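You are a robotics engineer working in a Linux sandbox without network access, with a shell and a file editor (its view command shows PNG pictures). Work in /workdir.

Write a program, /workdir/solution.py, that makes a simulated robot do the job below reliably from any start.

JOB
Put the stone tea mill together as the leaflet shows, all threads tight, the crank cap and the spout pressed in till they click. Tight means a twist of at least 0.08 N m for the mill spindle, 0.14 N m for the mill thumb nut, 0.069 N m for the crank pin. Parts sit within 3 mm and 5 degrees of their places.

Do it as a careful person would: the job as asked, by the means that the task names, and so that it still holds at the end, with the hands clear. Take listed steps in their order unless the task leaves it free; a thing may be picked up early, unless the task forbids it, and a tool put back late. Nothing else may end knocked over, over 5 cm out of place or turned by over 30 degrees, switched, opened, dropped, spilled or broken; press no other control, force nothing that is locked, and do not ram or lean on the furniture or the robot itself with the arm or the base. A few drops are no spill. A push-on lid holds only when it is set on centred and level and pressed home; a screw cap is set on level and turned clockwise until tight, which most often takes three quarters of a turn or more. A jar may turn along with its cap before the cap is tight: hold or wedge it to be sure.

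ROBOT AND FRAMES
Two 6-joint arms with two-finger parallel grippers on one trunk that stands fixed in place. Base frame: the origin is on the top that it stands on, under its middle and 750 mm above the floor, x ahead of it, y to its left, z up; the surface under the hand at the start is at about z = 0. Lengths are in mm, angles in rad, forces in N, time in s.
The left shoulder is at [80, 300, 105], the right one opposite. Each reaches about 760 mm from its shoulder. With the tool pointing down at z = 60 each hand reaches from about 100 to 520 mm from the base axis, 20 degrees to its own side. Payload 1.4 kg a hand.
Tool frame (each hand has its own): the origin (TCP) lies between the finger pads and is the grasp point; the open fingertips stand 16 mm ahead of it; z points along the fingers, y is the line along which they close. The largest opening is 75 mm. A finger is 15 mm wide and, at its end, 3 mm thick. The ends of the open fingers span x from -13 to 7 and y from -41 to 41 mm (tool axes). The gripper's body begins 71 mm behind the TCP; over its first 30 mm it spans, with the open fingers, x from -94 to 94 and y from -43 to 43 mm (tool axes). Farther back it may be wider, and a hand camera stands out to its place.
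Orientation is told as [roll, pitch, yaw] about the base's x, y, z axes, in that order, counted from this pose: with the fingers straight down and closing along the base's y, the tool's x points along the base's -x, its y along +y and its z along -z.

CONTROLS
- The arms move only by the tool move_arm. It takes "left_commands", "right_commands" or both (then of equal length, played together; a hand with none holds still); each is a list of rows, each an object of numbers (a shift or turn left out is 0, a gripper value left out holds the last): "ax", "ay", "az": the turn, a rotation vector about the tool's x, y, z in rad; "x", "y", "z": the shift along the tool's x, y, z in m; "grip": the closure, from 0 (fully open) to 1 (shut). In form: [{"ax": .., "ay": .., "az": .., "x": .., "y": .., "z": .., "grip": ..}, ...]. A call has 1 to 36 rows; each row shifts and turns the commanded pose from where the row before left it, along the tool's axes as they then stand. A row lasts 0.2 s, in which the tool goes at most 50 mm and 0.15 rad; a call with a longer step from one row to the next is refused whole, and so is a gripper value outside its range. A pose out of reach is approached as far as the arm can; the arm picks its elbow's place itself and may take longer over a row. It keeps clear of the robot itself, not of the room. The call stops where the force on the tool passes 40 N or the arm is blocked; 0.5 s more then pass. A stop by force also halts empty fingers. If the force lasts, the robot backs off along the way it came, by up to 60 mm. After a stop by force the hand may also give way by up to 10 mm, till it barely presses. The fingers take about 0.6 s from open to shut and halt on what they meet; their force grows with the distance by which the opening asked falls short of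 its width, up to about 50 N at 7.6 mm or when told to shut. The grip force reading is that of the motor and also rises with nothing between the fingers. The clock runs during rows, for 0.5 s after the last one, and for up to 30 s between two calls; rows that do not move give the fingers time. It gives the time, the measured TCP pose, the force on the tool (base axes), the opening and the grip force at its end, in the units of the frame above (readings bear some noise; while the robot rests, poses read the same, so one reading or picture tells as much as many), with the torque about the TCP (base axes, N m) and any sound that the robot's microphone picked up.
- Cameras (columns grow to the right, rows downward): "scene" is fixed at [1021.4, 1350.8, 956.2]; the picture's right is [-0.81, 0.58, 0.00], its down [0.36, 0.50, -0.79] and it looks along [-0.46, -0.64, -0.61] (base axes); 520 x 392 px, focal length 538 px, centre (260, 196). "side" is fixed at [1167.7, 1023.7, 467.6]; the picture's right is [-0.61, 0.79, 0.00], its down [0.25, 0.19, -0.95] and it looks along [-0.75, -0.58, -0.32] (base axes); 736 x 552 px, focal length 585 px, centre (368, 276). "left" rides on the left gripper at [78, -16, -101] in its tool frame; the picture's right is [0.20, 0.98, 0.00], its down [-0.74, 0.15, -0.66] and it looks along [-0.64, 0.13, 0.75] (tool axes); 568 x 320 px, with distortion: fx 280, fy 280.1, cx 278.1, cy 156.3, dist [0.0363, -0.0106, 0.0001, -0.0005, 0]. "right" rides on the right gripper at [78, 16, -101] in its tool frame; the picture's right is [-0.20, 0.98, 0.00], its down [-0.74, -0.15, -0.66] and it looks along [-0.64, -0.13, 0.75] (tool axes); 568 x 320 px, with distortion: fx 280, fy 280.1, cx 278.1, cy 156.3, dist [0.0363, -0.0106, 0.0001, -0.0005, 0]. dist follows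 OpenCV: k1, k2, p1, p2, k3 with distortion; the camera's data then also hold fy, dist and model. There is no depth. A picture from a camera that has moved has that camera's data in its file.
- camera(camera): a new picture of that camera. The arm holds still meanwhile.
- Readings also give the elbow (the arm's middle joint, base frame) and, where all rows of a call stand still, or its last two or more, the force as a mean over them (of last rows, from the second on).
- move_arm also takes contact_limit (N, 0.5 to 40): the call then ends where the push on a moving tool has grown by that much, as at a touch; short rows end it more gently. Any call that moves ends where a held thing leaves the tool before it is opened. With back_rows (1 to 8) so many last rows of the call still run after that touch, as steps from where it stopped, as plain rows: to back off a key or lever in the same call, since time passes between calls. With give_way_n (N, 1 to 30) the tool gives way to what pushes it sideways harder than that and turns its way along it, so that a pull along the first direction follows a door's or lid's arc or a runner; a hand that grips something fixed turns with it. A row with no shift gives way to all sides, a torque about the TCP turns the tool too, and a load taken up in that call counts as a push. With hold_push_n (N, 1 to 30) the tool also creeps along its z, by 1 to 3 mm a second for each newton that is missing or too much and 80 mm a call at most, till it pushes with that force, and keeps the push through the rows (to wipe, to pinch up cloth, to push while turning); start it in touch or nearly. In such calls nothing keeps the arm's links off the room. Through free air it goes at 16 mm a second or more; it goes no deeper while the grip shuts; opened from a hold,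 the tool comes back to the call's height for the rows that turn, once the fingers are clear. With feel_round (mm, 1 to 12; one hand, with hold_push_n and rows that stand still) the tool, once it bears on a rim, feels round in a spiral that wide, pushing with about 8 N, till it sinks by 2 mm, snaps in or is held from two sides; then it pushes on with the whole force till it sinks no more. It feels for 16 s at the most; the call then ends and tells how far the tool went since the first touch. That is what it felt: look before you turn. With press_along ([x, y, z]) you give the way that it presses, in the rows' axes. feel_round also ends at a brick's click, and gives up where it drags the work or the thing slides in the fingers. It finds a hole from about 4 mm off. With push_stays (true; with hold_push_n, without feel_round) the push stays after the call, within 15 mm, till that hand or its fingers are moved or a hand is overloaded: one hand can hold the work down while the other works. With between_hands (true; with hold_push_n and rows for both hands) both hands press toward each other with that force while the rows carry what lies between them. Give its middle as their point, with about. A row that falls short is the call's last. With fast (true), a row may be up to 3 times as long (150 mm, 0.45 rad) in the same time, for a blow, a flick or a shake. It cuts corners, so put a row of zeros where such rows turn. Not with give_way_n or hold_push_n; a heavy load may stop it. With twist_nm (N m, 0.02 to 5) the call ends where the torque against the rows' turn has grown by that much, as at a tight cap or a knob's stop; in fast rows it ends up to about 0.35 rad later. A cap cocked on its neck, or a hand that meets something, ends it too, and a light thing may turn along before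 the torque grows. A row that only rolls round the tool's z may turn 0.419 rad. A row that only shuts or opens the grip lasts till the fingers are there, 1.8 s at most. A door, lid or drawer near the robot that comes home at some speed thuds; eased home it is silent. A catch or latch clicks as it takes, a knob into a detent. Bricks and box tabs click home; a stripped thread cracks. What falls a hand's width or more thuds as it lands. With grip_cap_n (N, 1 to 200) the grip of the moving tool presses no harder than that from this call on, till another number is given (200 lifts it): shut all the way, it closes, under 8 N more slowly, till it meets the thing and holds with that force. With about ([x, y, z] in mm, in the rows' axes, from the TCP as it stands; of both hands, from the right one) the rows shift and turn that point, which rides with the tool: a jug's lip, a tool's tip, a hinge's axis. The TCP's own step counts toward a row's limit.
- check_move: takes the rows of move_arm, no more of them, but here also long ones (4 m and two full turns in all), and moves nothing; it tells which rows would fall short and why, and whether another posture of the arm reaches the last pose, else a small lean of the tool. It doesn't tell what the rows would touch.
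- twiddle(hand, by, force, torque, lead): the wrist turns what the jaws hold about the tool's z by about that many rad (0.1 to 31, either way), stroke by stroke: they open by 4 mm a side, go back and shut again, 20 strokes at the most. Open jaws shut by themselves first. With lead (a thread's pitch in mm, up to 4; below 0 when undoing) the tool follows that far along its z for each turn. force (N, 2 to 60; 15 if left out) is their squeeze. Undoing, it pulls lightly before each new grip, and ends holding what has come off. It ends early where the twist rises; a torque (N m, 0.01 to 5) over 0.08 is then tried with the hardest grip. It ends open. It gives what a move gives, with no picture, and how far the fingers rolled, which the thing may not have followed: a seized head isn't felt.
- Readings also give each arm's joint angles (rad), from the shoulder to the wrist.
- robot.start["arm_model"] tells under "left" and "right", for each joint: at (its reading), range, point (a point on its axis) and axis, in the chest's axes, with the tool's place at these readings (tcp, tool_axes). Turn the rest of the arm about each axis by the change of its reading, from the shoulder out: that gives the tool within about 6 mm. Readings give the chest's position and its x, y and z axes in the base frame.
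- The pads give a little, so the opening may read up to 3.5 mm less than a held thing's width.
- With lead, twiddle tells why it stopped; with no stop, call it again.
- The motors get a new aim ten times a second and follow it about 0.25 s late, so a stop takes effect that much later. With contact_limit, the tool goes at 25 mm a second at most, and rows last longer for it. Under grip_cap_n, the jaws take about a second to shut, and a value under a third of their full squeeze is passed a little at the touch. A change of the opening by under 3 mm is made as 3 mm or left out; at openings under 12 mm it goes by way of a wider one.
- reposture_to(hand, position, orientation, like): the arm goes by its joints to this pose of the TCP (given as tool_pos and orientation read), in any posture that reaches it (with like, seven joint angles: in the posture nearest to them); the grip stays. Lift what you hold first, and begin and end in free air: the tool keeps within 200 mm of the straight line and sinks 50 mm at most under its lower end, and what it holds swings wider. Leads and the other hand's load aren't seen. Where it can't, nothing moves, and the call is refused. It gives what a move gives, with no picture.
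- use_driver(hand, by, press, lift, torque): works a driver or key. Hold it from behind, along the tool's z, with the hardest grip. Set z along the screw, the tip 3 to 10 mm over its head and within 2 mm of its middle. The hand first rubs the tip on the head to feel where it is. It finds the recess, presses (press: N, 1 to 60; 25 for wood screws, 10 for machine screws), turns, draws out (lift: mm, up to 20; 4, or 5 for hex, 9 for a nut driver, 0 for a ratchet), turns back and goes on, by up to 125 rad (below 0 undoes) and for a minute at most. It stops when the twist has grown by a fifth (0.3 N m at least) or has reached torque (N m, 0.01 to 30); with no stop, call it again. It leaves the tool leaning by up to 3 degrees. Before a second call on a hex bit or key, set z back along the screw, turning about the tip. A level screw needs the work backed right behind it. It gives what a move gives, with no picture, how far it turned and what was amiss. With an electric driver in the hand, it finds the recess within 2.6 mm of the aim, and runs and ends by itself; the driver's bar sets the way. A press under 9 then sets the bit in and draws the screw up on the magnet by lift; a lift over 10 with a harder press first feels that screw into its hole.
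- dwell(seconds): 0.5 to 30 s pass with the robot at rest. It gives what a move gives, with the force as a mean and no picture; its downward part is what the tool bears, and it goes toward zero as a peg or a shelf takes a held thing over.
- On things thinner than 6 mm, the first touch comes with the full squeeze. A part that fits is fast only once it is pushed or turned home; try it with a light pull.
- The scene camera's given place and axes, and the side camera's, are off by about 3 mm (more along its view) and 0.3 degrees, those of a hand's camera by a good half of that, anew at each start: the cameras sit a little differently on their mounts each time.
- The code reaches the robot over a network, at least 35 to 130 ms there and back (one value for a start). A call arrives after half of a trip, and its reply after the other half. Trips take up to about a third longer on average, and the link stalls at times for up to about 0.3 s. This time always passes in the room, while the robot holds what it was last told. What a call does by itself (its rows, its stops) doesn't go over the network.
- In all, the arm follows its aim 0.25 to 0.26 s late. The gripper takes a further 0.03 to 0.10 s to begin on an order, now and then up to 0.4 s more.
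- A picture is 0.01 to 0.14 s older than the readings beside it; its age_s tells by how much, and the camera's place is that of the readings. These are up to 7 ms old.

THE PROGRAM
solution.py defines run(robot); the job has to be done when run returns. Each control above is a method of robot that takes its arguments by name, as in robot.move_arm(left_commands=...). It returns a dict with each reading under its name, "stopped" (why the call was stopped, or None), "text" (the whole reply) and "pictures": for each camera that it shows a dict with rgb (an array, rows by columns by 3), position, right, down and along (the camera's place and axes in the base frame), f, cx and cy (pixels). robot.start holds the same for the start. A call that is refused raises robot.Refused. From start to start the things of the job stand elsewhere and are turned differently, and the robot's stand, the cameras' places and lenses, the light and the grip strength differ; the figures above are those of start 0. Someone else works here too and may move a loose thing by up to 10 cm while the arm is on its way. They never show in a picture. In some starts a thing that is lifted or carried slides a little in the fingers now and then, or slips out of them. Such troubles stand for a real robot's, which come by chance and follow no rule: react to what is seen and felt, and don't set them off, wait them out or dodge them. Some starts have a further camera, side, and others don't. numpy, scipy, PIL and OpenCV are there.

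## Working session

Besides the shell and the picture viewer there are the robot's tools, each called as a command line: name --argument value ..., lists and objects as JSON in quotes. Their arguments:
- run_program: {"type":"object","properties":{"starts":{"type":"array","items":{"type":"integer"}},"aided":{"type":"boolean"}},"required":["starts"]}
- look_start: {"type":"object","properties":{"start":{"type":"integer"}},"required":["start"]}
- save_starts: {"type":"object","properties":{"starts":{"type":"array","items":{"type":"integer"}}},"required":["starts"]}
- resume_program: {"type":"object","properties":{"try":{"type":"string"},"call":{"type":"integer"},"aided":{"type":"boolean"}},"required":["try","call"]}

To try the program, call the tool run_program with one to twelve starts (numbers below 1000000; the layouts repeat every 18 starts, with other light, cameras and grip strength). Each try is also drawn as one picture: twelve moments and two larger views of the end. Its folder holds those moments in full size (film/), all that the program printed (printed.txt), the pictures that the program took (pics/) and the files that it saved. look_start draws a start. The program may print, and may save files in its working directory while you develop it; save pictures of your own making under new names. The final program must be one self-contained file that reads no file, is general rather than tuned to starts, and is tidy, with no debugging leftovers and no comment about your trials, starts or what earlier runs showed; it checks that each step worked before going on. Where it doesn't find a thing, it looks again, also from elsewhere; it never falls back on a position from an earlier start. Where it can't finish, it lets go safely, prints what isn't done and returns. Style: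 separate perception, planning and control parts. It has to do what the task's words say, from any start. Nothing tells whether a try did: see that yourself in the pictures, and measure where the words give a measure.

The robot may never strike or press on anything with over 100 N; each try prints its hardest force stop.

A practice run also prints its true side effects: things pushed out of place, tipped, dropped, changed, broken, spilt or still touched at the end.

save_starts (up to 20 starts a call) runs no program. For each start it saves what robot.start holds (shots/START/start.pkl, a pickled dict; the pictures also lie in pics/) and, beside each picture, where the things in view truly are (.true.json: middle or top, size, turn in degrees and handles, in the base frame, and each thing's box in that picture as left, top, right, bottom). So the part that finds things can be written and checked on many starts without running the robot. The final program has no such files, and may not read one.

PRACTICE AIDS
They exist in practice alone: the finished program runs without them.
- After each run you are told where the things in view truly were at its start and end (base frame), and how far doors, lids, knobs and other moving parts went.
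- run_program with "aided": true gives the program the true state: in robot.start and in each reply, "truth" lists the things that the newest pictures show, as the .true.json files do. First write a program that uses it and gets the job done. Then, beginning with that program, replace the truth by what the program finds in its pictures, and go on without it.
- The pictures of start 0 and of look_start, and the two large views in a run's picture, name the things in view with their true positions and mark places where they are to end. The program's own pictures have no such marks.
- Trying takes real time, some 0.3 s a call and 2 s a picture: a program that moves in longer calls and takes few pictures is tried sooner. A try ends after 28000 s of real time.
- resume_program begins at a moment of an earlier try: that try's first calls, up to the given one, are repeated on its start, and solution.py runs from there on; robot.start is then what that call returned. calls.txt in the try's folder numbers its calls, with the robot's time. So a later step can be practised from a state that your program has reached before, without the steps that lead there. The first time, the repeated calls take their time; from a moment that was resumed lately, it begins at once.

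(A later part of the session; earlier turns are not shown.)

```bash
cd /workdir && cat src/40_planning.py
```

```text
# ======================================================================================================
# Planning
# ======================================================================================================

@dataclass(frozen=True)
class Step:
    """One step of the leaflet. The heights clear, mouth and rest count from the part's seat."""

    name: str
    host: str           # what the part goes on
    seat: tuple         # its place in the host's frame
    width: float        # across the fingers
    tip: float          # the fingertips stay so far above its foot
    clear: float        # from this height it comes straight down
    mouth: float        # here the close fit begins
    rest: float = 0.0   # here it stops when only set on
    force: float = 35.0
    prepare: str = ""   # what is done before it is fetched
    finish: str = ""    # what is done once it is set on
    weight: float = 0.0
    out: float = 0.0    # it comes down so far out from the mill's axis, and is then pushed in
    snug: bool = False  # it falls off unless it is pressed on while held


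STEPS = (
    Step("mill spindle", "mill base", (0, 0, 100), 13.7, 18, 30, 10.2, 6, 45, finish="screw"),
    Step("brass sleeve", "mill spindle", (0, 0, 0), 21.5, 16, 72, 45),
    Step("runner stone", "mill spindle", (0, 0, 0), 42.6, 33, 72, 40, force=200, finish="align", weight=5.9),
    Step("mill thumb nut", "mill spindle", (0, 0, 47.5), 26, 2.5, 31, 11.8, 6.5, 35, finish="screw"),
    Step("crank pin", "crank", (-80.6, 0, 26), 11.8, 28, 28, 9, 6, 38, finish="screw"),
    Step("crank grip", "crank pin", (0, 0, 12.3), 23.6, 20, 66, 44),
    Step("crank cap", "crank pin", (0, 0, 56.8), 19.6, 3, 28, 8.3, 1, 200, finish="press", snug=True),
    Step("copper hopper", "runner stone", (0, 0, 31.6), 60, 29, 45, 14.5, force=25, prepare="align"),
    Step("hopper lid", "copper hopper", (0, 0, 43.3), 19.6, 18, 25, 7, force=25),
    Step("powder bowl", "mill base", (124, 0, 12), 58, 17, 64, 5.5, force=30, prepare="swing"),
    Step("powder sieve", "powder bowl", (0, 0, 27.5), 58, 7.5, 25, 6, force=25),
    Step(SPOUT, "mill base", (81.3, 0, 65.3), 22, 1.5, 24, 14.3, 1, 30, "swing", "press", out=2.5),
)
RUNNER, LID, BOWL, SIEVE, LAST = STEPS[2], *STEPS[8:]

PAD, TIP = np.array([-2.5, 0.0, 6.0]), np.array([1.0, 0.0, 15.2])
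POLE = [(12 - 0.3 * z, 0, z, 36) for z in range(120, 650, 45)]
POLE_FOOT = [Lathe(BLACK, [(42, 0), (42, 94), (0, 94)])]
ARM_FOOT = [box(BLACK, (-39, 39), (-111, 111), (0, 59)), Lathe(BLACK, [(60, 0), (60, 140), (0, 140)])]
LEANS = np.arange(-25, 56, 10) * DEG
AZIMUTHS = np.arange(-180, 180, 15) * DEG
LEAST_ROOM, LEAST_MARGIN, BARRED = 3.0, 0.05, 15.0
PIVOT, CORNER = shift(x=-85), np.array([150.0, 82.0, 7.0])


def hold(tip, lean):
    """The tool's pose in a part's frame, leaning over from -x, with the fingertips at the height tip."""
    height = tip + 9.2 * np.cos(lean) + (8.8 if lean > 0 else 1.8) * abs(np.sin(lean))
    return pose(turn((0, -lean, 0)) @ DOWN, (0, 0, height)) @ shift(*-PAD)


def spins(angles):
    return np.array([upright(yaw=angle) for angle in angles])


def pointing(ways):
    """The tool's poses with its shut fingertips on the origin, for each azimuth, lean and lean to the side."""
    return np.array([upright(yaw=azimuth) @ pose(turn((side, 0, 0)) @ turn((0, -lean, 0)) @ DOWN) @ shift(*-TIP)
                     for azimuth, lean, side in ways])


def opening(step):
    return min(step.width + 24, FULL_GAP)


def release(step):
    return min(step.width + 14, FULL_GAP)


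def arm_pose(arm, heading, radius, height, lean):
    """A tool's pose in the plane of the arm; the heading counts away from the robot's middle."""
    side = np.sign(arm.kinematics.base[1])
    return upright(*arm.kinematics.base, 0, side * heading) @ pose(turn((0, -lean, 0)) @ DOWN, (radius, 0, height))


def rest_pose(arm):
    return arm_pose(arm, 20 * DEG, 290, 330, 50 * DEG)


def lookouts(arm):
    """Poses high over the table from which the hand's camera looks down."""
    poses = []
    for place in ((230, 250, 22 * DEG), (280, 280, 30 * DEG), (280, 340, 42 * DEG), (280, 400, 55 * DEG),
                  (350, 400, 55 * DEG)):
        angles = arm.kinematics.solve(arm_pose(arm, 0, *place))[0]
        for wrist in itertools.product((-45, -25, 0, 25, 45), (-105, -80, -50, 0, 50, 80, 105)):
            poses.append(arm.kinematics.forward(angles + np.r_[0, 0, 0, 0, wrist] * DEG)[0])
    base = shift(*arm.kinematics.base)
    headings = spins(np.arange(-75, 76, 15) * DEG)[:, None]
    return (base @ headings @ inverse(base) @ np.array(poses)).reshape(-1, 4, 4)


def table_points(arms, step=30):
    """Points spread over the table where an arm reaches."""
    x, y = np.mgrid[-20:700:step, -950:951:step].reshape(2, -1)
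    radius = np.min([np.hypot(x - arm.kinematics.base[0], y - arm.kinematics.base[1]) for arm in arms], 0)
    return np.c_[x, y, 0 * x + 20.0][(radius > 100) & (radius < 620) & (np.hypot(x, y) > 80)]


class Room:
    """What one arm has to keep clear of while the other rests. What it carries counts as part of the hand."""

    def __init__(self, scene, arm, other, ignore=()):
        self.arm = arm
        things = [thing for thing in scene.known if thing not in ignore]
        self.load = [carry(inverse(arm.pose) @ thing.pose, thing.corners) for thing in things
                     if thing.rides_on(arm.tool)]
        self.solids = [(thing.shape, inverse(thing.pose), carry(thing.pose, thing.middle), thing.size)
                       for thing in things if not thing.rides_on(arm.tool)]
        self.feet = [(shape, shift(*-place), place + 50 * UP, 130) for shape, place in
                     [(POLE_FOOT, np.zeros(3))] + [(ARM_FOOT, np.r_[one.kinematics.base, 0]) for one in (arm, other)]]
        hand, parked = hand_spheres(FULL_GAP, other.mount), rest_pose(other)
        hand = hand[hand[:, 3] > 10]
        links = other.kinematics.spheres(other.kinematics.solve(parked[None])[0])[0] + (0, 0, 0, 6)
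        self.robot = np.vstack([POLE, links, np.c_[carry(parked, hand[:, :3]), hand[:, 3] + 10], (*parked[:3, 3], 60)])

    @staticmethod
    def _keep_off(free, points, radii, solids):
        """Lessen the room round each sphere to what the solids leave it."""
        for shape, to_local, middle, size in solids:
            near = np.nonzero(((points - middle) ** 2).sum(-1) < (size + radii + 30) ** 2)
            if len(near[0]):
                local = carry(to_local, points[near])
                free[near] = np.minimum(free[near], np.min([s.distance(local) for s in shape], 0) - radii[near[1]])

    def judge(self, tools, gap, carried=False):
        """For each pose: the room left round hand and arm (mm), and the joints' margin (rad)."""
        angles, margin = self.arm.tool.angles_for(tools)
        room, reached = np.zeros(len(tools)), np.flatnonzero(margin > -0.1)
        hand = hand_spheres(gap, self.arm.mount)
        hand = np.vstack([hand] + [np.c_[corners, np.zeros(len(corners))] for corners in self.load * carried])
        points = hand[:, :3] @ tools[reached, :3, :3].transpose(0, 2, 1) + tools[reached, None, :3, 3]
        links = self.arm.kinematics.spheres(angles[reached])
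        points, radii = np.concatenate([points, links[..., :3]], 1), np.r_[hand[:, 3], np.full(links.shape[1], 50.0)]
        free, own = points[..., 2] - radii, slice(len(hand))
        self._keep_off(free, points, radii, self.solids)
        self._keep_off(free[:, own], points[:, own], radii[own], self.feet)
        upper_arm = links[:, None, :3] - (0, 0, 0, 8)
        for spheres, bulk in ((self.robot, radii > 10), (upper_arm, np.flatnonzero(radii[own] > 10))):
            apart = np.linalg.norm(points[:, bulk, None] - spheres[..., :3], axis=-1) - spheres[..., 3]
            free[:, bulk] = np.minimum(free[:, bulk], apart.min(-1) - radii[bulk])
        room[reached] = free.min(1)
        return room, margin

    def cost(self, tools, gap, offsets, pressing=False):
        """How awkward each pose is, together with those that lie by the offsets above it and behind it. A hand
        that presses needs play in the wrist, which bends under the load."""
        shape, tools = tools.shape[:-2], tools.reshape(-1, 4, 4)
        cost, fit = np.full(len(tools), np.inf), np.arange(len(tools))
        least = np.full((2, len(tools)), np.inf)
        for rise, back in offsets:
            judged = self.judge(shift(z=rise) @ tools[fit] @ shift(z=-back), gap)
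            least[:, fit] = np.minimum(least[:, fit], judged)
            fit = np.flatnonzero((least[0] >= LEAST_ROOM) & (least[1] >= LEAST_MARGIN))
        angles = self.arm.tool.angles_for(tools[fit])[0]
        cost[fit] = (4 / np.minimum(least[0, fit], 20)) ** 2 + (0.07 / least[1, fit]) ** 2 + 0.15 * angles[:, 5] ** 2
        cost[fit] += 8 * pressing * np.maximum(angles[:, 3] + 0.35 - self.arm.kinematics.high[3], 0)
        for failed, penalty in self.arm.failures:
            alike = (tools[:, :3, :3] * failed[:3, :3]).sum((1, 2)) > 1 + 2 * np.cos(20 * DEG)
            cost += penalty * (alike & (np.linalg.norm(tools[:, :3, 3] - failed[:3, 3], axis=1) < 40))
        return cost.reshape(shape)

    def route(self, goal, gap):
        """Ways through the joints' space to a pose, the best first, each as a list of true poses to pass."""
        start, ways = self.arm.pose, []
        for stops in itertools.product([start], self._exits(start, gap), self._exits(goal, gap), [goal]):
            angles = self.arm.tool.angles_for(np.array(stops))[0]
            ways.append((np.abs(np.diff(angles, axis=0)).max(1).sum(), stops, angles))
        tight = []
        for _, stops, angles in sorted(ways, key=lambda way: way[0]):
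            tools = np.array([self.arm.kinematics.forward(a + share * (b - a))[0] for a, b in zip(angles, angles[1:])
                              for share in np.linspace(0, 1, 2 + int(np.abs(b - a).max() / 0.05))])
            drift = (start - tools[0], goal - tools[-1])
            tools += drift[0] + np.linspace(0, 1, len(tools))[:, None, None] * (drift[1] - drift[0])
            room = self.judge(tools, gap, carried=True)[0]
            from_ends = [np.linalg.norm(tools[:, :3, 3] - tools[end, :3, 3], axis=1) for end in (0, -1)]
            wanted = np.minimum(25, np.minimum(room[0] + 0.3 * from_ends[0], room[-1] + 0.3 * from_ends[1]) - 3)
            shortfall = (wanted - room).max()
            if shortfall <= 0:
                yield stops[1:]
            elif room.min() >= min(room[0] - 1, room[-1] - 1, 8):
                tight.append((shortfall, stops[1:]))
        yield from (stops for _, stops in sorted(tight, key=lambda way: way[0]))

    def backed(self, tool, most):
        """The pose drawn back along the fingers, as far as the arm reaches."""
        options = np.array([tool @ shift(z=-back) for back in np.linspace(most, 10, 7)])
        return options[np.argmax(np.r_[self.arm.tool.angles_for(options[:-1])[1] > LEAST_MARGIN, True])]

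    def _exits(self, tool, gap):
        """Poses by which to leave or to come to a pose: higher ones, tipped outward as far as the arm needs."""
        outward = unit(np.r_[tool[:2, 3] - self.arm.kinematics.base, 0])
        exits = [tool]
        for rise, out in itertools.product((70, 150, 250), (0, -100, 70)):
            place = tool[:3, 3] + rise * UP + out * outward
            options = np.array([pose(turn(np.cross(outward, UP) * tip) @ tool[:3, :3], place)
                                for tip in np.arange(0, 0.9, 0.1)])
            room, margin = self.judge(options, gap)
            exits += list(options[(margin > LEAST_MARGIN) & (room > 10)][:1])
        return exits


@dataclass
class Transfer:
    """One carry of a part: the arm, the tool's pose in the part's frame, and where the part is put down on
    the way (None: it goes straight to its seat)."""

    cost: float
    arm: "Arm"
    grasp: np.ndarray
    stop: np.ndarray = None


class Planner:
    TAKE = ((0, 0), (0, 25), (0, 50), (30, 0))

    def __init__(self, scene, arms, finder):
        self.scene, self.arms, self.finder, self.mill = scene, arms, finder, scene["mill base"]

    def room(self, arm, *ignore):
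        other, = (one for one in self.arms if one is not arm)
        return Room(self.scene, arm, other, ignore)

    def viewpoint(self, points, worths, seen, detail, active):
        """The arm and the pose whose picture adds most to how well (0 to 1) the points have been seen, and how
        well it shows each. detail is the wanted number of pixels to a millimetre."""
        options, floor = [], 320 if self.scene["leaflet"].lost else 0
        for arm in self.arms:
            tools = lookouts(arm)
            room, margin = self.room(arm).judge(tools, FULL_GAP, carried=True)
            tools = tools[(room > 35) & (margin > 0.1) & (tools[:, 2, 3] > floor)]
            cameras = tools @ arm.mount
            quality = np.array([arm.lens.sharpness(camera, points) for camera in cameras]).clip(0, detail) / detail
            way = np.abs(arm.tool.angles_for(tools)[0] - arm.tool.angles).max(1) + 4 * (active not in (arm, None))
            effort = 1 + way / 12 + sum(penalty * (np.linalg.norm(tools[:, :3, 3] - failed[:3, 3], axis=1) < 130)
                                        for failed, penalty in arm.failures) / 3
            for k in np.argsort(-np.maximum(quality - seen, 0) @ worths / effort)[:12]:
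                shown = quality[k] * self.scene.open_to(cameras[k, :3, 3], points)
                options.append((np.maximum(shown - seen, 0) @ worths / effort[k], arm, tools[k], shown))
        return max(options, key=lambda option: option[0])[1:]

    def close_up(self, places, active):
        """The arm and the pose from which to see the first of some things well, and the others if possible.
        Each is given with the pose at which it is looked for."""
        clouds = [carry(frame, thing.outline) for thing, frame in places]
        worths = np.concatenate([np.full(len(cloud), (0.25 if number else 1) / len(cloud))
                                 for number, cloud in enumerate(clouds)])
        return self.viewpoint(np.vstack(clouds), worths, 0, 1.4, active)[:2]

    def seat(self, step):
        place = self.scene[step.host].pose @ shift(*step.seat)
        return upright(*place[:3, 3], yaw_of(self.mill.pose))

    def _favour(self, arm):
        """The arm on the far side from the mill is less welcome."""
        return 0.5 * (arm.kinematics.base[1] * self.mill.pose[1, 3] < 0)

    @staticmethod
    def _holds(step):
        """The tool's poses in a part's frame, and their demerits."""
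        if step.name != SPOUT:
            return np.array([hold(step.tip, lean) for lean in LEANS]), (LEANS - 20 * DEG) ** 2
        ways = list(itertools.product((-15, 0, 17, 22, 27), (0, np.pi), np.arange(-35, 36, 5) * DEG))
        return (np.array([upright(along, yaw=yaw) @ hold(step.tip, lean) for along, yaw, lean in ways]),
                np.array([0.04 * abs(along - 17) + lean ** 2 for along, _, lean in ways]))

    @staticmethod
    def _turns(step):
        """The turns about its own axis with which a part may be taken, and their demerits. The spout may be
        taken tipped sideways, with the hand raised so that the lower finger stays clear."""
        if step.name != SPOUT:
            return spins(AZIMUTHS), 0 * AZIMUTHS
        tips = np.arange(-15, 16, 5) * DEG
        return (np.array([shift(z=25 * abs(np.sin(tip)) + 9 * np.cos(tip)) @ nudge([0, 0, 0, tip, 0, 0])
                          @ shift(z=-9) for tip in tips]), 100 * tips ** 2)

    @staticmethod
    def _landings(step):
        return spins([0] if step.name == SPOUT else AZIMUTHS)

    def _landing_costs(self, room, step, holds):
        offsets = ((0, 0), (step.clear / 3, 0), (step.clear, 0), (0, 25))
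        return room.cost(self.seat(step) @ self._landings(step) @ holds[:, None], release(step), offsets, step.snug)

    def landing(self, step, arm):
        """The best turn over its seat for the part as the arm holds it; None if there is none."""
        costs = self._landing_costs(self.room(arm), step, inverse(self.scene[step.name].local)[None])[0]
        costs += 0.15 * np.abs(AZIMUTHS) if step is RUNNER else 0
        return self._landings(step)[costs.argmin()] if costs.min() < BARRED else None

    def transfer(self, step):
        """The best way to take a part to its seat or, failing that, to a spot from where there is one."""
        thing = self.scene[step.name]
        holds, demerits = self._holds(step)
        turns, doubts = self._turns(step)
        rooms = [self.room(arm, thing) for arm in self.arms]
        takes = np.array([room.cost(thing.pose @ turns @ holds[:, None], opening(step), self.TAKE) for room in rooms])
        sets = np.array([self._landing_costs(room, step, holds) + self._favour(room.arm) for room in rooms])
        takes, sets = takes + demerits[:, None] + doubts, sets + demerits[:, None]
        total = takes[..., None] + sets[:, :, None]
        if step is RUNNER:
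            total += 0.15 * np.abs(wrap(AZIMUTHS[:, None] - AZIMUTHS))
        a, h, t, _ = np.unravel_index(total.argmin(), total.shape)
        options = [Transfer(total.min(), self.arms[a], turns[t] @ holds[h])]
        if total.min() > sets.min() + 2.5:
            options += itertools.islice(self._relays(step, rooms, turns, takes, sets.min(2)), 6)
        best = min(options, key=lambda option: option.cost)
        if not np.isfinite(best.cost):
            raise Trouble(f"no arm can bring the {step.name} to its place")
        return best

    def free_spots(self, thing):
        """Places on the table with room for a thing, the soundest and nearest to the mill first."""
        spots = table_points(self.arms, 35) * (1, 1, 0)
        radius = np.min([np.linalg.norm(spots[:, :2] - arm.kinematics.base, axis=1) for arm in self.arms], 0)
        spots = spots[(radius > 190) & (radius < 400) & (spots[:, 0] > 120)]
        spots = spots[self.finder.on_table(spots)]
        for other in self.scene.known:
            if other not in self.scene.family(thing) and not other.rides_on(Tool):
                spots = spots[other.distance(spots + 10 * UP) > thing.size + 25]
        distance = np.linalg.norm(spots - self.mill.pose[:3, 3], axis=1)
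        return spots[np.argsort(distance + 4000 * self.finder.flaws(spots))]

    def _relays(self, step, rooms, turns, takes, sets):
        """Carries that leave a part on the table, placed so that a second one reaches its seat."""
        holds, firsts = self._holds(step)[0], takes.min(2)
        useful = np.isfinite(firsts) & (firsts <= np.sort(firsts, None)[:16].max())
        useful |= np.isfinite(sets) & (sets <= np.sort(sets, None)[:6].max())
        for spot in self.free_spots(self.scene[step.name]) if np.isfinite(firsts.min() + sets.min()) else ():
            stops = shift(*spot) @ spins(AZIMUTHS)
            costs = np.full((*useful.shape, len(stops)), np.inf)
            for room, cost, some in zip(rooms, costs, useful):
                cost[some] = room.cost(stops @ holds[some][:, None], opening(step), self.TAKE)
            second = (costs + sets[..., None]).min((0, 1))
            total = firsts[..., None] + costs + (second if step.name == SPOUT else second.min())
            a, h, s = np.unravel_index(total.argmin(), total.shape)
            if np.isfinite(total.min()):
                spin = turns[takes[a, h].argmin()]
                yield Transfer(total.min() + 1, self.arms[a], spin @ holds[h], stops[s] @ inverse(spin))

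    def righting(self, step):
        """The carry that stands a fallen part up on the table. The hand rolls it about the line along which the
        fingers close, and a squat part drops the last bit. Failing that, it is laid down more handily."""
        thing = self.scene[step.name]
        rest, tip = thing.rest, turn_vector(thing.rest[:3, :3])
        x, y, z = carry(rest, (0, 0, 4 if step.name == SPOUT else step.tip + 12))
        grasps = np.array([inverse(rest) @ upright(x, y, 0, np.arctan2(*tip[:2]) + flip) @ hold(max(z - 10, 1), lean)
                           for flip in (0, np.pi) for lean in np.arange(-35, 46, 10) * DEG])
        steady = np.arctan2(np.abs(thing.corners[thing.corners[:, 2] < 1, 1]).max(), thing.middle[2])
        ways = list(itertools.product((0, 0.25, 0.5), (0, 5, 10) if step.name == SPOUT else (0, 2)))
        stands = np.array([shift(z=drop) @ laid(thing.corners, share * steady * unit(tip)) for share, drop in ways])
        demerits = np.array([6 * share ** 2 + 0.1 * drop for share, drop in ways])
        spots = np.array([shift(*spot) for spot in self.free_spots(thing)[:24:4]]).reshape(-1, 1, 4, 4)
        places = (spots @ spins(AZIMUTHS)).reshape(-1, 1, 4, 4)
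        options = [Transfer(np.inf, None, None)]
        for arm in self.arms if len(spots) else ():
            cost = partial(self.room(arm, thing).cost, gap=opening(step), offsets=self.TAKE)
            takes, lays = cost(thing.pose @ grasps), cost(places @ rest @ grasps)
            ups = np.array([(cost(places @ stands @ grasp) + demerits).ravel() for grasp in grasps])
            stops, handy = (places @ stands).reshape(-1, 4, 4), lays + (lays + ups.min(1)).min(1)[:, None] + 3
            for take, grasp, up, lay in zip(takes, grasps, ups, handy.T):
                options += [Transfer(take + up.min(), arm, grasp, stops[up.argmin()]),
                            Transfer(take + lay.min(), arm, grasp, places[lay.argmin(), 0] @ rest)]
        best = min(options, key=lambda option: option.cost)
        if best.arm is None:
            raise Trouble(f"no arm can stand the {step.name} up")
        return best

    def put_aside(self, step, arm):
        """A pose on the table to which the arm can bring the part that it holds."""
        thing, room = self.scene[step.name], self.room(arm)
        for rest, spot in itertools.product(thing.rests, self.free_spots(thing)):
            stops = shift(*spot) @ spins(AZIMUTHS) @ rest
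            costs = room.cost(stops @ inverse(thing.local), opening(step), self.TAKE)
            if costs.min() < BARRED:
                return stops[costs.argmin()]
        raise Trouble(f"there is no room to put the {thing.name} down")

    def poke(self, step):
        """The arm and the pose in which its shut fingertips stand on top of a part that is to be pressed in.
        On the spout they lie across both walls."""
        thing, options = self.scene[step.name], []
        point, azimuths = (0, 0, 16), AZIMUTHS
        if step.name == SPOUT:
            point, azimuths = (-3, 0, 12), np.array([-110, -100, -90, -80, -70, 70, 80, 90, 100, 110]) * DEG
        ways = list(itertools.product(azimuths, np.arange(5, 41, 5) * DEG, np.arange(-30, 31, 10) * DEG))
        demerits = np.array([3 * (lean - 20 * DEG) ** 2 + 3 * side ** 2 for _, lean, side in ways])
        tools = shift(*point) @ pointing(ways)
        for arm in self.arms:
            costs = self.room(arm, thing).cost(self.seat(step) @ tools, 0, ((4, 0), (20, 0), (20, 25)), True) + demerits
            options.append((costs.min() + self._favour(arm), arm, tools[costs.argmin()]))
        cost, arm, tool = min(options, key=lambda option: option[0])
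        if not np.isfinite(cost):
            raise Trouble(f"no arm can press on the {thing.name}")
        return arm, tool

    @contextmanager
    def _swung(self, angle):
        """Suppose the mill turned about its back."""
        before = self.scene.state
        self.mill.loosen(np.zeros(6), self.mill.local @ PIVOT, np.r_[0, 0, 0, 0, 0, angle])
        yield
        self.scene.state = before

    def swing(self):
        """By how much the mill has to be turned for a hand to bring the spout to its seat with ease."""
        scene, mill, options = self.scene, self.mill, [(np.inf, 0.0)]
        holds, demerits = self._holds(LAST)
        for angle in np.arange(-45, 46, 3) * DEG:
            with self._swung(angle):
                others = [thing for thing in scene.found if not thing.parent and thing is not mill]
                gaps = np.array([min(one.distance(carry(another.pose, another.outline)).min()
                                     for one, another in itertools.permutations((mill, other))) for other in others])
                for step in (BOWL, SIEVE):
                    scene[step.name].put(scene[step.host], shift(*step.seat), np.zeros(6))
                cost = min((self._landing_costs(self.room(arm, scene[SPOUT]), LAST, holds)[:, 0] + demerits).min()
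                           for arm in self.arms)
            if abs(angle) > DEG:
                cost += 1.5 + 4 * abs(angle) + 0.1 * np.maximum(15 - gaps, 0).sum()
            options += [(cost, angle)] * bool(np.isfinite(cost))
        return min(options)[1]

    def shove(self, angle):
        """The arm that turns the mill by this angle with its shut fingers, and the tool's pose in the mill's
        frame, with the fingertips against the board's side at its front. They have to meet it first, or the
        fingers would ride up its edge."""
        ways = list(itertools.product(AZIMUTHS, np.arange(-5, 46, 10) * DEG, np.arange(-40, 41, 10) * DEG))
        tools, way = pointing(ways), np.sign(angle)
        hand = hand_spheres(0, self.arms[0].mount)
        points = hand[hand[:, 3] <= 0, :3] @ tools[:, :3, :3].transpose(0, 2, 1) + tools[:, None, :3, 3]
        low, high = (np.where((points[..., 2] > a) & (points[..., 2] < b), way * points[..., 1], -99).max(1)
                     for a, b in ((-9, 4), (8, 20)))
        demerits = np.where(high < low - 1, [(lean - 15 * DEG) ** 2 + side ** 2 for _, lean, side in ways], np.inf)
        tools = np.array([shift(CORNER[0], -way * (CORNER[1] + reach), CORNER[2]) for reach in low]) @ tools
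        options = []
        for arm in self.arms:
            near = shift(y=-16 * way) @ tools
            costs = demerits + self.room(arm).cost(self.mill.pose @ near, 0, ((0, 0), (20, 0), (20, 30)), True)
            for share in (0.5, 1):
                with self._swung(share * angle):
                    costs += self.room(arm).cost(self.mill.pose @ near, 0, ((0, 0), (20, 0)), True)
            options.append((costs.min(), arm, tools[costs.argmin()]))
        cost, arm, tool = min(options, key=lambda option: option[0])
        if not np.isfinite(cost):
            raise Trouble("no arm can turn the mill")
        return arm, tool

    def strokes(self, step):
        """The best way to turn a seated part: the arm, the lean, and the least and greatest azimuth."""
        thing, options = self.scene[step.name], []
        for arm in self.arms:
            room, place = self.room(arm, thing), thing.pose[:3, 3]
            x, y = place[:2] - arm.kinematics.base
            azimuths = np.arctan2(y, x) + np.arange(-95, 96, 5) * DEG
            for lean in np.arange(10, 51, 5) * DEG:
                tools = shift(*place) @ spins(azimuths) @ hold(step.tip, lean)
                fit = room.cost(tools, step.width + 18, ((0, 0), (-step.rest / 2, 0), (8, 0))) < BARRED
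                fit &= np.isfinite(room.cost(tools[[len(tools) // 2]], step.width + 18, ((0, 35),)))
                ends = np.flatnonzero(np.diff(np.r_[0, fit, 0])).reshape(-1, 2)
                bias = -1.4 * self._favour(arm) - 2 * lean
                options += [(azimuths[b - 1] - azimuths[a] + bias, arm, lean, azimuths[a + 1], azimuths[b - 2])
                            for a, b in ends if b - a > 8]
        if not options:
            raise Trouble(f"no arm can turn the {step.name}")
        return max(options, key=lambda option: option[0])[1:]
```

```bash
cd /workdir && cat src/50_control.py dev/harness.py
```

```text
# ======================================================================================================
# Control
# ======================================================================================================

class Arm:
    """One arm. Goals are true poses; the commands and readings behind them stay in here."""

    STIFFNESS = np.array([80, 80, 80, 10, 10, 10]) * 1000.0
    MOST_STRAIN = 20.0

    def __init__(self, robot, side, scene):
        self.robot, self.side = robot, side
        self.lift, self.lift_point, self.clicked = 0.0, PAD, False
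        self.reply, self.aim, self.failures = robot.start, None, []
        self.kinematics = Kinematics(robot.start, side)
        self.command = self._reading()
        self.tool = Tool(scene.estimate, self.kinematics, self.command)
        self.mount, self.pictures = inverse(self.command) @ picture_pose(robot.start["pictures"][side]), 1
        self.camera = Frame(scene.estimate)
        self.camera.put(self.tool, self.mount, spread(1.5, 1.8, 0.004, 0.004))
        self.lens = View(robot.start["pictures"][side], self.camera, hand_shape(FULL_GAP))
        self.fingers = Thing(scene.estimate, "fingers", finger_shape(FULL_GAP))
        self.fingers.put(self.tool, np.eye(4), spread(0.2, 0.3, 0, 0))

    def sense(self, name):
        return np.array(self.reply[f"{self.side}_{name}"], float)

    def _reading(self):
        return pose(Rotation.from_euler("xyz", self.sense("orientation")).as_matrix() @ DOWN, self.sense("tool_pos"))

    @property
    def pose(self):
        return self.tool.pose

    @property
    def gap(self):
        return float(self.sense("finger_gap"))

    @property
    def holds(self):
        """Whether something keeps the closing fingers apart."""
        return self.gap > 2.5

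    def spans(self, width):
        """Whether the fingers stand as they would on a thing of this width."""
        return abs(self.gap + 1 - width) < 4

    def view(self):
        picture = self.robot.camera(camera=self.side)["pictures"][self.side]
        self.pictures += 1
        self.mount = blend(self.mount, inverse(self._reading()) @ picture_pose(picture), 1 / self.pictures)
        self.tool.read(picture_pose(picture) @ inverse(self.mount))
        return View(picture, self.camera, hand_shape(self.gap))

    def _rows(self, commands):
        rows = []
        for before, after in zip([self.command] + commands, commands):
            step = inverse(before) @ after
            values = np.r_[step[:3, 3] / 1000, turn_vector(step[:3, :3])]
            rows.append(dict(zip(("x", "y", "z", "ax", "ay", "az"), values.tolist())))
        return rows

    def attempt(self, commands, gaps=None, **options):
        """Send commanded poses, with finger openings by row number. Return why it stopped early, or None."""
        for first in range(0, len(commands), 36):
            batch = commands[first:first + 36]
            rows = self._rows(batch)
            for number, gap in (gaps or {}).items():
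                if first <= number < first + 36:
                    rows[number - first]["grip"] = float(np.clip(1 - gap / FULL_GAP, 0, 1))
            try:
                self.reply = self.robot.move_arm(**{f"{self.side}_commands": rows}, **options)
            except self.robot.Refused as refusal:
                return f"refused a move ({refusal})"
            self.tool.read(self._reading())
            self.command = batch[-1]
            self.clicked |= bool(re.search(r"heard:.*(click|snap)", self.reply["text"]))
            if self.reply["stopped"]:
                self.command, self.lift = self.tool.reading, 0.0
                return self.reply["stopped"]
            if "out of reach" in self.reply["text"]:
                self.command = self.slack
                if separation(self.command, batch[-1])[0] > 12:
                    return "is at the end of its reach"
        return None

    def play(self, commands, gaps=None, **options):
        why = self.attempt(commands, gaps, **options)
        if why:
            raise (Trouble if "left the tool" in why else Blocked)(f"the {self.side} arm {why}")

    def allows(self, commands):
        """Whether the robot would follow these commands all the way."""
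        some = [commands[k] for k in np.unique(np.linspace(0, len(commands) - 1, 30).round().astype(int))]
        try:
            return "fall short" not in self.robot.check_move(**{f"{self.side}_commands": self._rows(some)})["text"]
        except self.robot.Refused:
            return True

    def open(self, gap):
        self.play([self.command], {0: gap})

    def close(self, force):
        self.play([self.command], {0: 0.0}, grip_cap_n=force)

    def pause(self):
        """Wait till the hand and its fingers have come to rest."""
        for _ in range(4):
            gap = self.gap
            self.play([self.command] * 3)
            if abs(self.gap - gap) < 1:
                break

    def _yield(self, angles, lift):
        """By how much the commands have to lead the joints for the hand to bear an upward force."""
        tool, points, axes = self.kinematics.forward(angles)
        return (np.cross(carry(tool, self.lift_point) - points, lift * UP) * axes).sum(1) / self.STIFFNESS

    def _posture(self, angles):
        """The command for joint angles, as far as their ranges allow."""
        return self.kinematics.forward(np.clip(angles, self.kinematics.low + 0.01, self.kinematics.high - 0.01))[0]

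    @property
    def slack(self):
        """The command under which the hand stays where it is and bears nothing but its load."""
        return self._posture(self.tool.angles + self._yield(self.tool.angles, self.lift))

    @property
    def strain(self):
        """How far the hand is kept from where the command would bring it."""
        return separation(self.command, self.slack)[0]

    def relax(self):
        self.play(straight(self.command, self.slack, 15))

    def resync(self):
        """In free air a large lag means that a stop has left the robot with another command than noted here."""
        distance, angle = separation(self.command, self.slack)
        if distance > 11 or angle > 0.05:
            self.command = self.slack

    def bearing(self, lift, point=None):
        """Commands by which the hand, where it is, takes up a weight (below 0: presses down) at a tool point."""
        angles = self.kinematics.solve(self.command)[0] - self._yield(self.tool.angles, self.lift)
        self.lift, self.lift_point = lift, self.lift_point if point is None else point
        return straight(self.command, self._posture(angles + self._yield(self.tool.angles, lift)), 8)

    def joint_path(self, stops, pace=42.0):
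        """Commands that pass the true poses, pace apart at most, with the joints turning evenly in between."""
        angles = self.kinematics.solve(np.array([self.command] + [self.tool.reading_for(stop) for stop in stops]))[0]
        angles[1:] += [self._yield(row, self.lift) for row in angles[1:]]
        commands = []
        for a, b in zip(angles, angles[1:]):
            count = int(np.ceil(np.abs(b - a).max() / 0.14))
            while count:
                shares = np.r_[0, np.arange(count + 1) + 0.5, count + 1] / (count + 1)
                poses = [self.kinematics.forward(a + share * (b - a))[0] for share in shares]
                excess = max(max(length / pace, swing / 0.13) for length, swing in map(separation, poses, poses[1:]))
                if excess <= 1:
                    commands += poses[1:] if np.abs(b - a).max() > 0.005 else []
                    break
                count = int(np.ceil(count * excess))
        return commands or [self.command]

    def command_for(self, goal):
        """The command that brings the hand to a true pose, if the arm lags behind it as it does now."""
        commanded, wanted = self.kinematics.solve(np.array([self.command, self.tool.reading_for(goal)]))[0]
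        return self._posture(commanded + wanted - self.tool.angles)

    def go(self, goal, step=20.0, **options):
        """Move straight to a pose."""
        self.play(straight(self.command, self.command_for(goal), step), **options)

    def slide(self, offset, step=10.0, **options):
        self.play(straight(self.command, shift(*offset) @ self.command, step), **options)

    def settle(self, goal, point, across, along, tries=3):
        """Nudge the hand until a point of the tool is where it would be at the goal."""
        for _ in range(tries):
            miss = carry(goal, point) - carry(self.pose, point)
            if np.hypot(*miss[:2]) < across and abs(miss[2]) < along:
                break
            if self.strain > self.MOST_STRAIN:
                raise Trouble(f"something is in the {self.side} hand's way")
            self.slide(miss * (1, 1, abs(miss[2]) > along))
"""dev harness: logging, overlays, state saving around lib.Job"""
from dv import *
import lib,traceback,copy
class Spy:
    def __init__(s,r,n=0): s.r=r; s.start=r.start; s.Refused=r.Refused; s.truth={}; s.n=n; s.t=r.start['t']; s.note(r.start)
    def note(s,rep):
        s.t=rep.get('t',s.t)
        for t in rep.get('truth') or []: s.truth[t['name']]=t
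    def __getattr__(s,n):
        f=getattr(s.r,n)
        def call(**kw):
            s.n+=1; rep=f(**kw); s.note(rep)
            if n=='check_move' and 'fall short' in rep['text']: log('   CHECK',rep['text'][:300].replace('\n',' | '))
            return rep
        return call
LOG=None; G={}
def log(*a,show=False):
    global LOG
    if LOG is None: LOG=open('log.txt','a')
    print(*a,file=LOG,flush=True)
    if show: print(*a)
def caller(depth=2):
    names=[f.name for f in traceback.extract_stack()[:-depth] if f.filename.endswith('lib.py') and f.name not in('play','attempt','fit','run','work')]
    return '.'.join(names[-2:])
def f1(v,n=1): return '('+','.join('%.*f'%(n,x) for x in v)+')'
_attempt=Arm.attempt
def attempt(a,commands,gaps=None,**o):
    why=_attempt(a,commands,gaps,**o); r=a.reply; job=G['job']; lag=a.tool.reading[:3,3]-commands[-1][:3,3]
    extra=[l for l in r['text'].split('\n') if not re.match(r'(t|left_[\w ]+|right_[\w ]+|chest \w+):|(left|right) joints allow',l) and l.strip() and not l.startswith('stops so far') and not l.startswith('stopped in')]
    rel=''
    st=G.get('step')
    if st and job.scene[st.name].known and job.scene[st.host].known:
        th=job.scene[st.name]; D=inverse(job.planner.seat(st))@th.pose
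        if th.parent is a.tool and np.abs(D[:2,3]).max()<20: rel=' rel'+f1(D[:3,3])+f1(D[:2,2]/DEG)
    log('%4d %6.1f %s %-20s n%-2d p%s lag%s F%s Tz%.2f g%.1f/%.0f%s %s %s'%(a.robot.n,r['t'],a.side[0],caller(),len(commands),f1(a.pose[:3,3],0),f1(lag),f1(a.sense('ft_force'),0),a.sense('ft_torque')[2],a.gap,a.sense('gripper_force'),rel,why or '',' | '.join(extra)[:260]))
    return why
Arm.attempt=attempt
_observe=Scene.observe
def observe(sc,view,things,least=.4,near=False):
    if G.get('quiet'): return _observe(sc,view,things,least,near)
    P={t:t.pose for t in things}; C=view.camera.pose
    sh=_observe(sc,view,things,least,near); n=G['job'].robot.n
    if things and things[0].name=='fingers':
        if sh and min(sh.values())<.55: log('        fingers',short(sh))
        return sh
    moved=' '.join('%s%s'%(t.name.split()[-1],f1((t.pose-P[t])[:3,3])) for t in things if np.abs((t.pose-P[t])[:3,3]).max()>1.5)
    if sh: log('%4d        look %-16s cam%s %s %s'%(n,caller(),f1((view.camera.pose-C)[:3,3]),short(sh),moved))
    return sh
Scene.observe=observe
_choose=Scene.choose
def choose(sc,view,things,guesses,least):
    P=things[0].pose; G['quiet']=True; count=[0]
    def counted(g):
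        def f(): count[0]+=1; g()
        return f
    try: top=_choose(sc,view,things,[(h,counted(g)) for h,g in guesses],least)
    finally: G['quiet']=False
    D=things[0].pose
    log('%4d        need %s=%.2f guesses %d moved %s %.1fdeg'%(G['job'].robot.n,things[0].name.split()[-1],top,count[0],f1((D-P)[:3,3]),separation(P,D)[1]/DEG)); return top
Scene.choose=choose
_view=Arm.view
def view(a):
    v=_view(a); keep(v); return v
Arm.view=view
def keep(v):
    job=G['job']; G['view']=v
    if G.get('dump',True): os.makedirs('d',exist_ok=True); pickle.dump((job.scene,v.camera,v.hand,v.rgb,v.focal,v.centre,v.lens),open(f'd/{job.robot.n:04d}.pkl','wb'))
def draw(v,label):
    job=G['job']; os.makedirs('v',exist_ok=True)
    cv2.imwrite(f'v/{job.robot.n:04d}.jpg',overlay(job.scene,v,job.scene.in_view(v) or [job.mill][:job.mill.known],label=f'{job.robot.n} {label}'))
_look=Skills.look
def look(job,arm,*needed):
    try: return _look(job,arm,*needed)
    finally: draw(G['view'],caller(1))
Skills.look=look
_scan=Finder.scan
def scan(F,v):
    if not v.hand: keep(v)
    t0=time.process_time(); G['quiet']=True
    try: _scan(F,v)
    finally: G['quiet']=False
    log('%4d        scan %s cpu%.1f'%(G['job'].robot.n,' '.join('%s%s%s'%(t.name.split()[-1],'-?!'[0 if t.lost else t.trust],'' if t.lost or t.parent else '%.2f(%.0f,%.0f)'%(F.scores.get(t,0),*t.pose[:2,3])) for t in F.scene.things.values() if not(t.parent and t.trust==2)),time.process_time()-t0))
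    draw(v,'scan')
Finder.scan=scan
_doubt=Skills.doubt
def doubt(job,t): log('        DOUBT',t.name); _doubt(job,t)
Skills.doubt=doubt
_recover=Assembly.recover
def recover(job,st,e):
    log('TROUBLE',st.name,'|',str(e)[:110],'| call',job.robot.n,'in',caller_of(e),show=True); save(job,f't{job.robot.n}')
    try: _recover(job,st,e)
    except Trouble as e2: log('   in recover:',e2,show=True); raise
Assembly.recover=recover
def caller_of(e): return '.'.join(f.name for f in traceback.extract_tb(e.__traceback__) if f.filename.endswith('lib.py') and f.name not in('fit','work','play'))
_fit=Assembly.fit
def fit(job,st):
    again=False; G['step']=st; log('=====',STEPS.index(st),st.name); r=_fit(job,st)
    if not r and not again: report(job,st); save(job,f's{STEPS.index(st)}')
    return r
Assembly.fit=fit
for _n in('transfer','swing','strokes'):
    def wrapped(P,*st,f=getattr(Planner,_n),n=_n):
        t0=time.process_time(); r=f(P,*st)
        log('        plan',n,{'transfer':lambda:'%s cost %.1f stop %s'%(r.arm.side,r.cost,r.stop is not None and f1(r.stop[:2,3],0)),'swing':lambda:'%.0f deg'%(r/DEG),'strokes':lambda:r[0].side+f1(np.array(r[1:])/DEG,0)}[n](),'cpu%.1f'%(time.process_time()-t0)); return r
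    setattr(Planner,_n,wrapped)
def start_number(): return int(re.search(r'start(\d+)',os.getcwd()).group(1))
def save(job,name):
    r=job.robot; job.robot=None; reps=[a.reply for a in job.arms]
    for a in job.arms: a.robot=None; a.reply={k:v for k,v in a.reply.items() if k!='pictures'}
    pickle.dump((r.n,job),open(f'{name}.state','wb'))
    job.robot=r
    for a,rep in zip(job.arms,reps): a.robot=r; a.reply=rep
    log('SAVED',name,'call',r.n,'t',r.t)
def load(robot,path):
    n,job=pickle.load(open(path,'rb')); job.robot=Spy(robot,n)
    for a in job.arms: a.robot=job.robot
    G['job']=job; return job
def fresh(robot):
    job=G['job']=Assembly(Spy(robot)); return job
def report(job,st):
    th=job.scene[st.name]; D=inverse(job.mill.pose)@th.pose
    log('DONE %s call %d t %.0f in mill %s yaw %.0f'%(st.name,job.robot.n,job.robot.t,f1(D[:3,3]),yaw_of(D)/DEG))
def begin(job):
    for arm in job.arms: arm.play(straight(arm.command,rest_pose(arm)))
    job.survey(list(job.scene.things.values())); log('SURVEY t',job.robot.t,show=True)
def ghosts(job):
    init=Room.__init__
    def more(room,scene,*a,**k):
        init(room,scene,*a,**k); M=job.mill.pose
        for n,p in(('runner stone',(0,0,100)),('crank',(0,0,100)),('copper hopper',(0,0,131)),('hopper lid',(0,0,174)),('crank grip',(-80.6,0,136)),('crank cap',(-80.6,0,180))):
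            t=scene[n]; T=M@shift(*p); room.solids.append((t.shape,inverse(T),carry(T,t.middle),t.size))
    Room.__init__=more
_travel=Skills.travel
def travel(job,arm,goal,gap=None,then=None):
    try: return _travel(job,arm,goal,gap,then)
    except Trouble as e:
        if 'clear way' in str(e):
            room=job.planner.room(arm); g=max(gap or 0,arm.gap); job.noway=goal
            log('  NO WAY',arm.side,f1(arm.pose[:3,3],0),'->',f1(goal[:3,3],0),room.judge(np.array([arm.pose,goal]),g,True),'routes',len(list(room.route(goal,g))))
        raise
Skills.travel=travel
```

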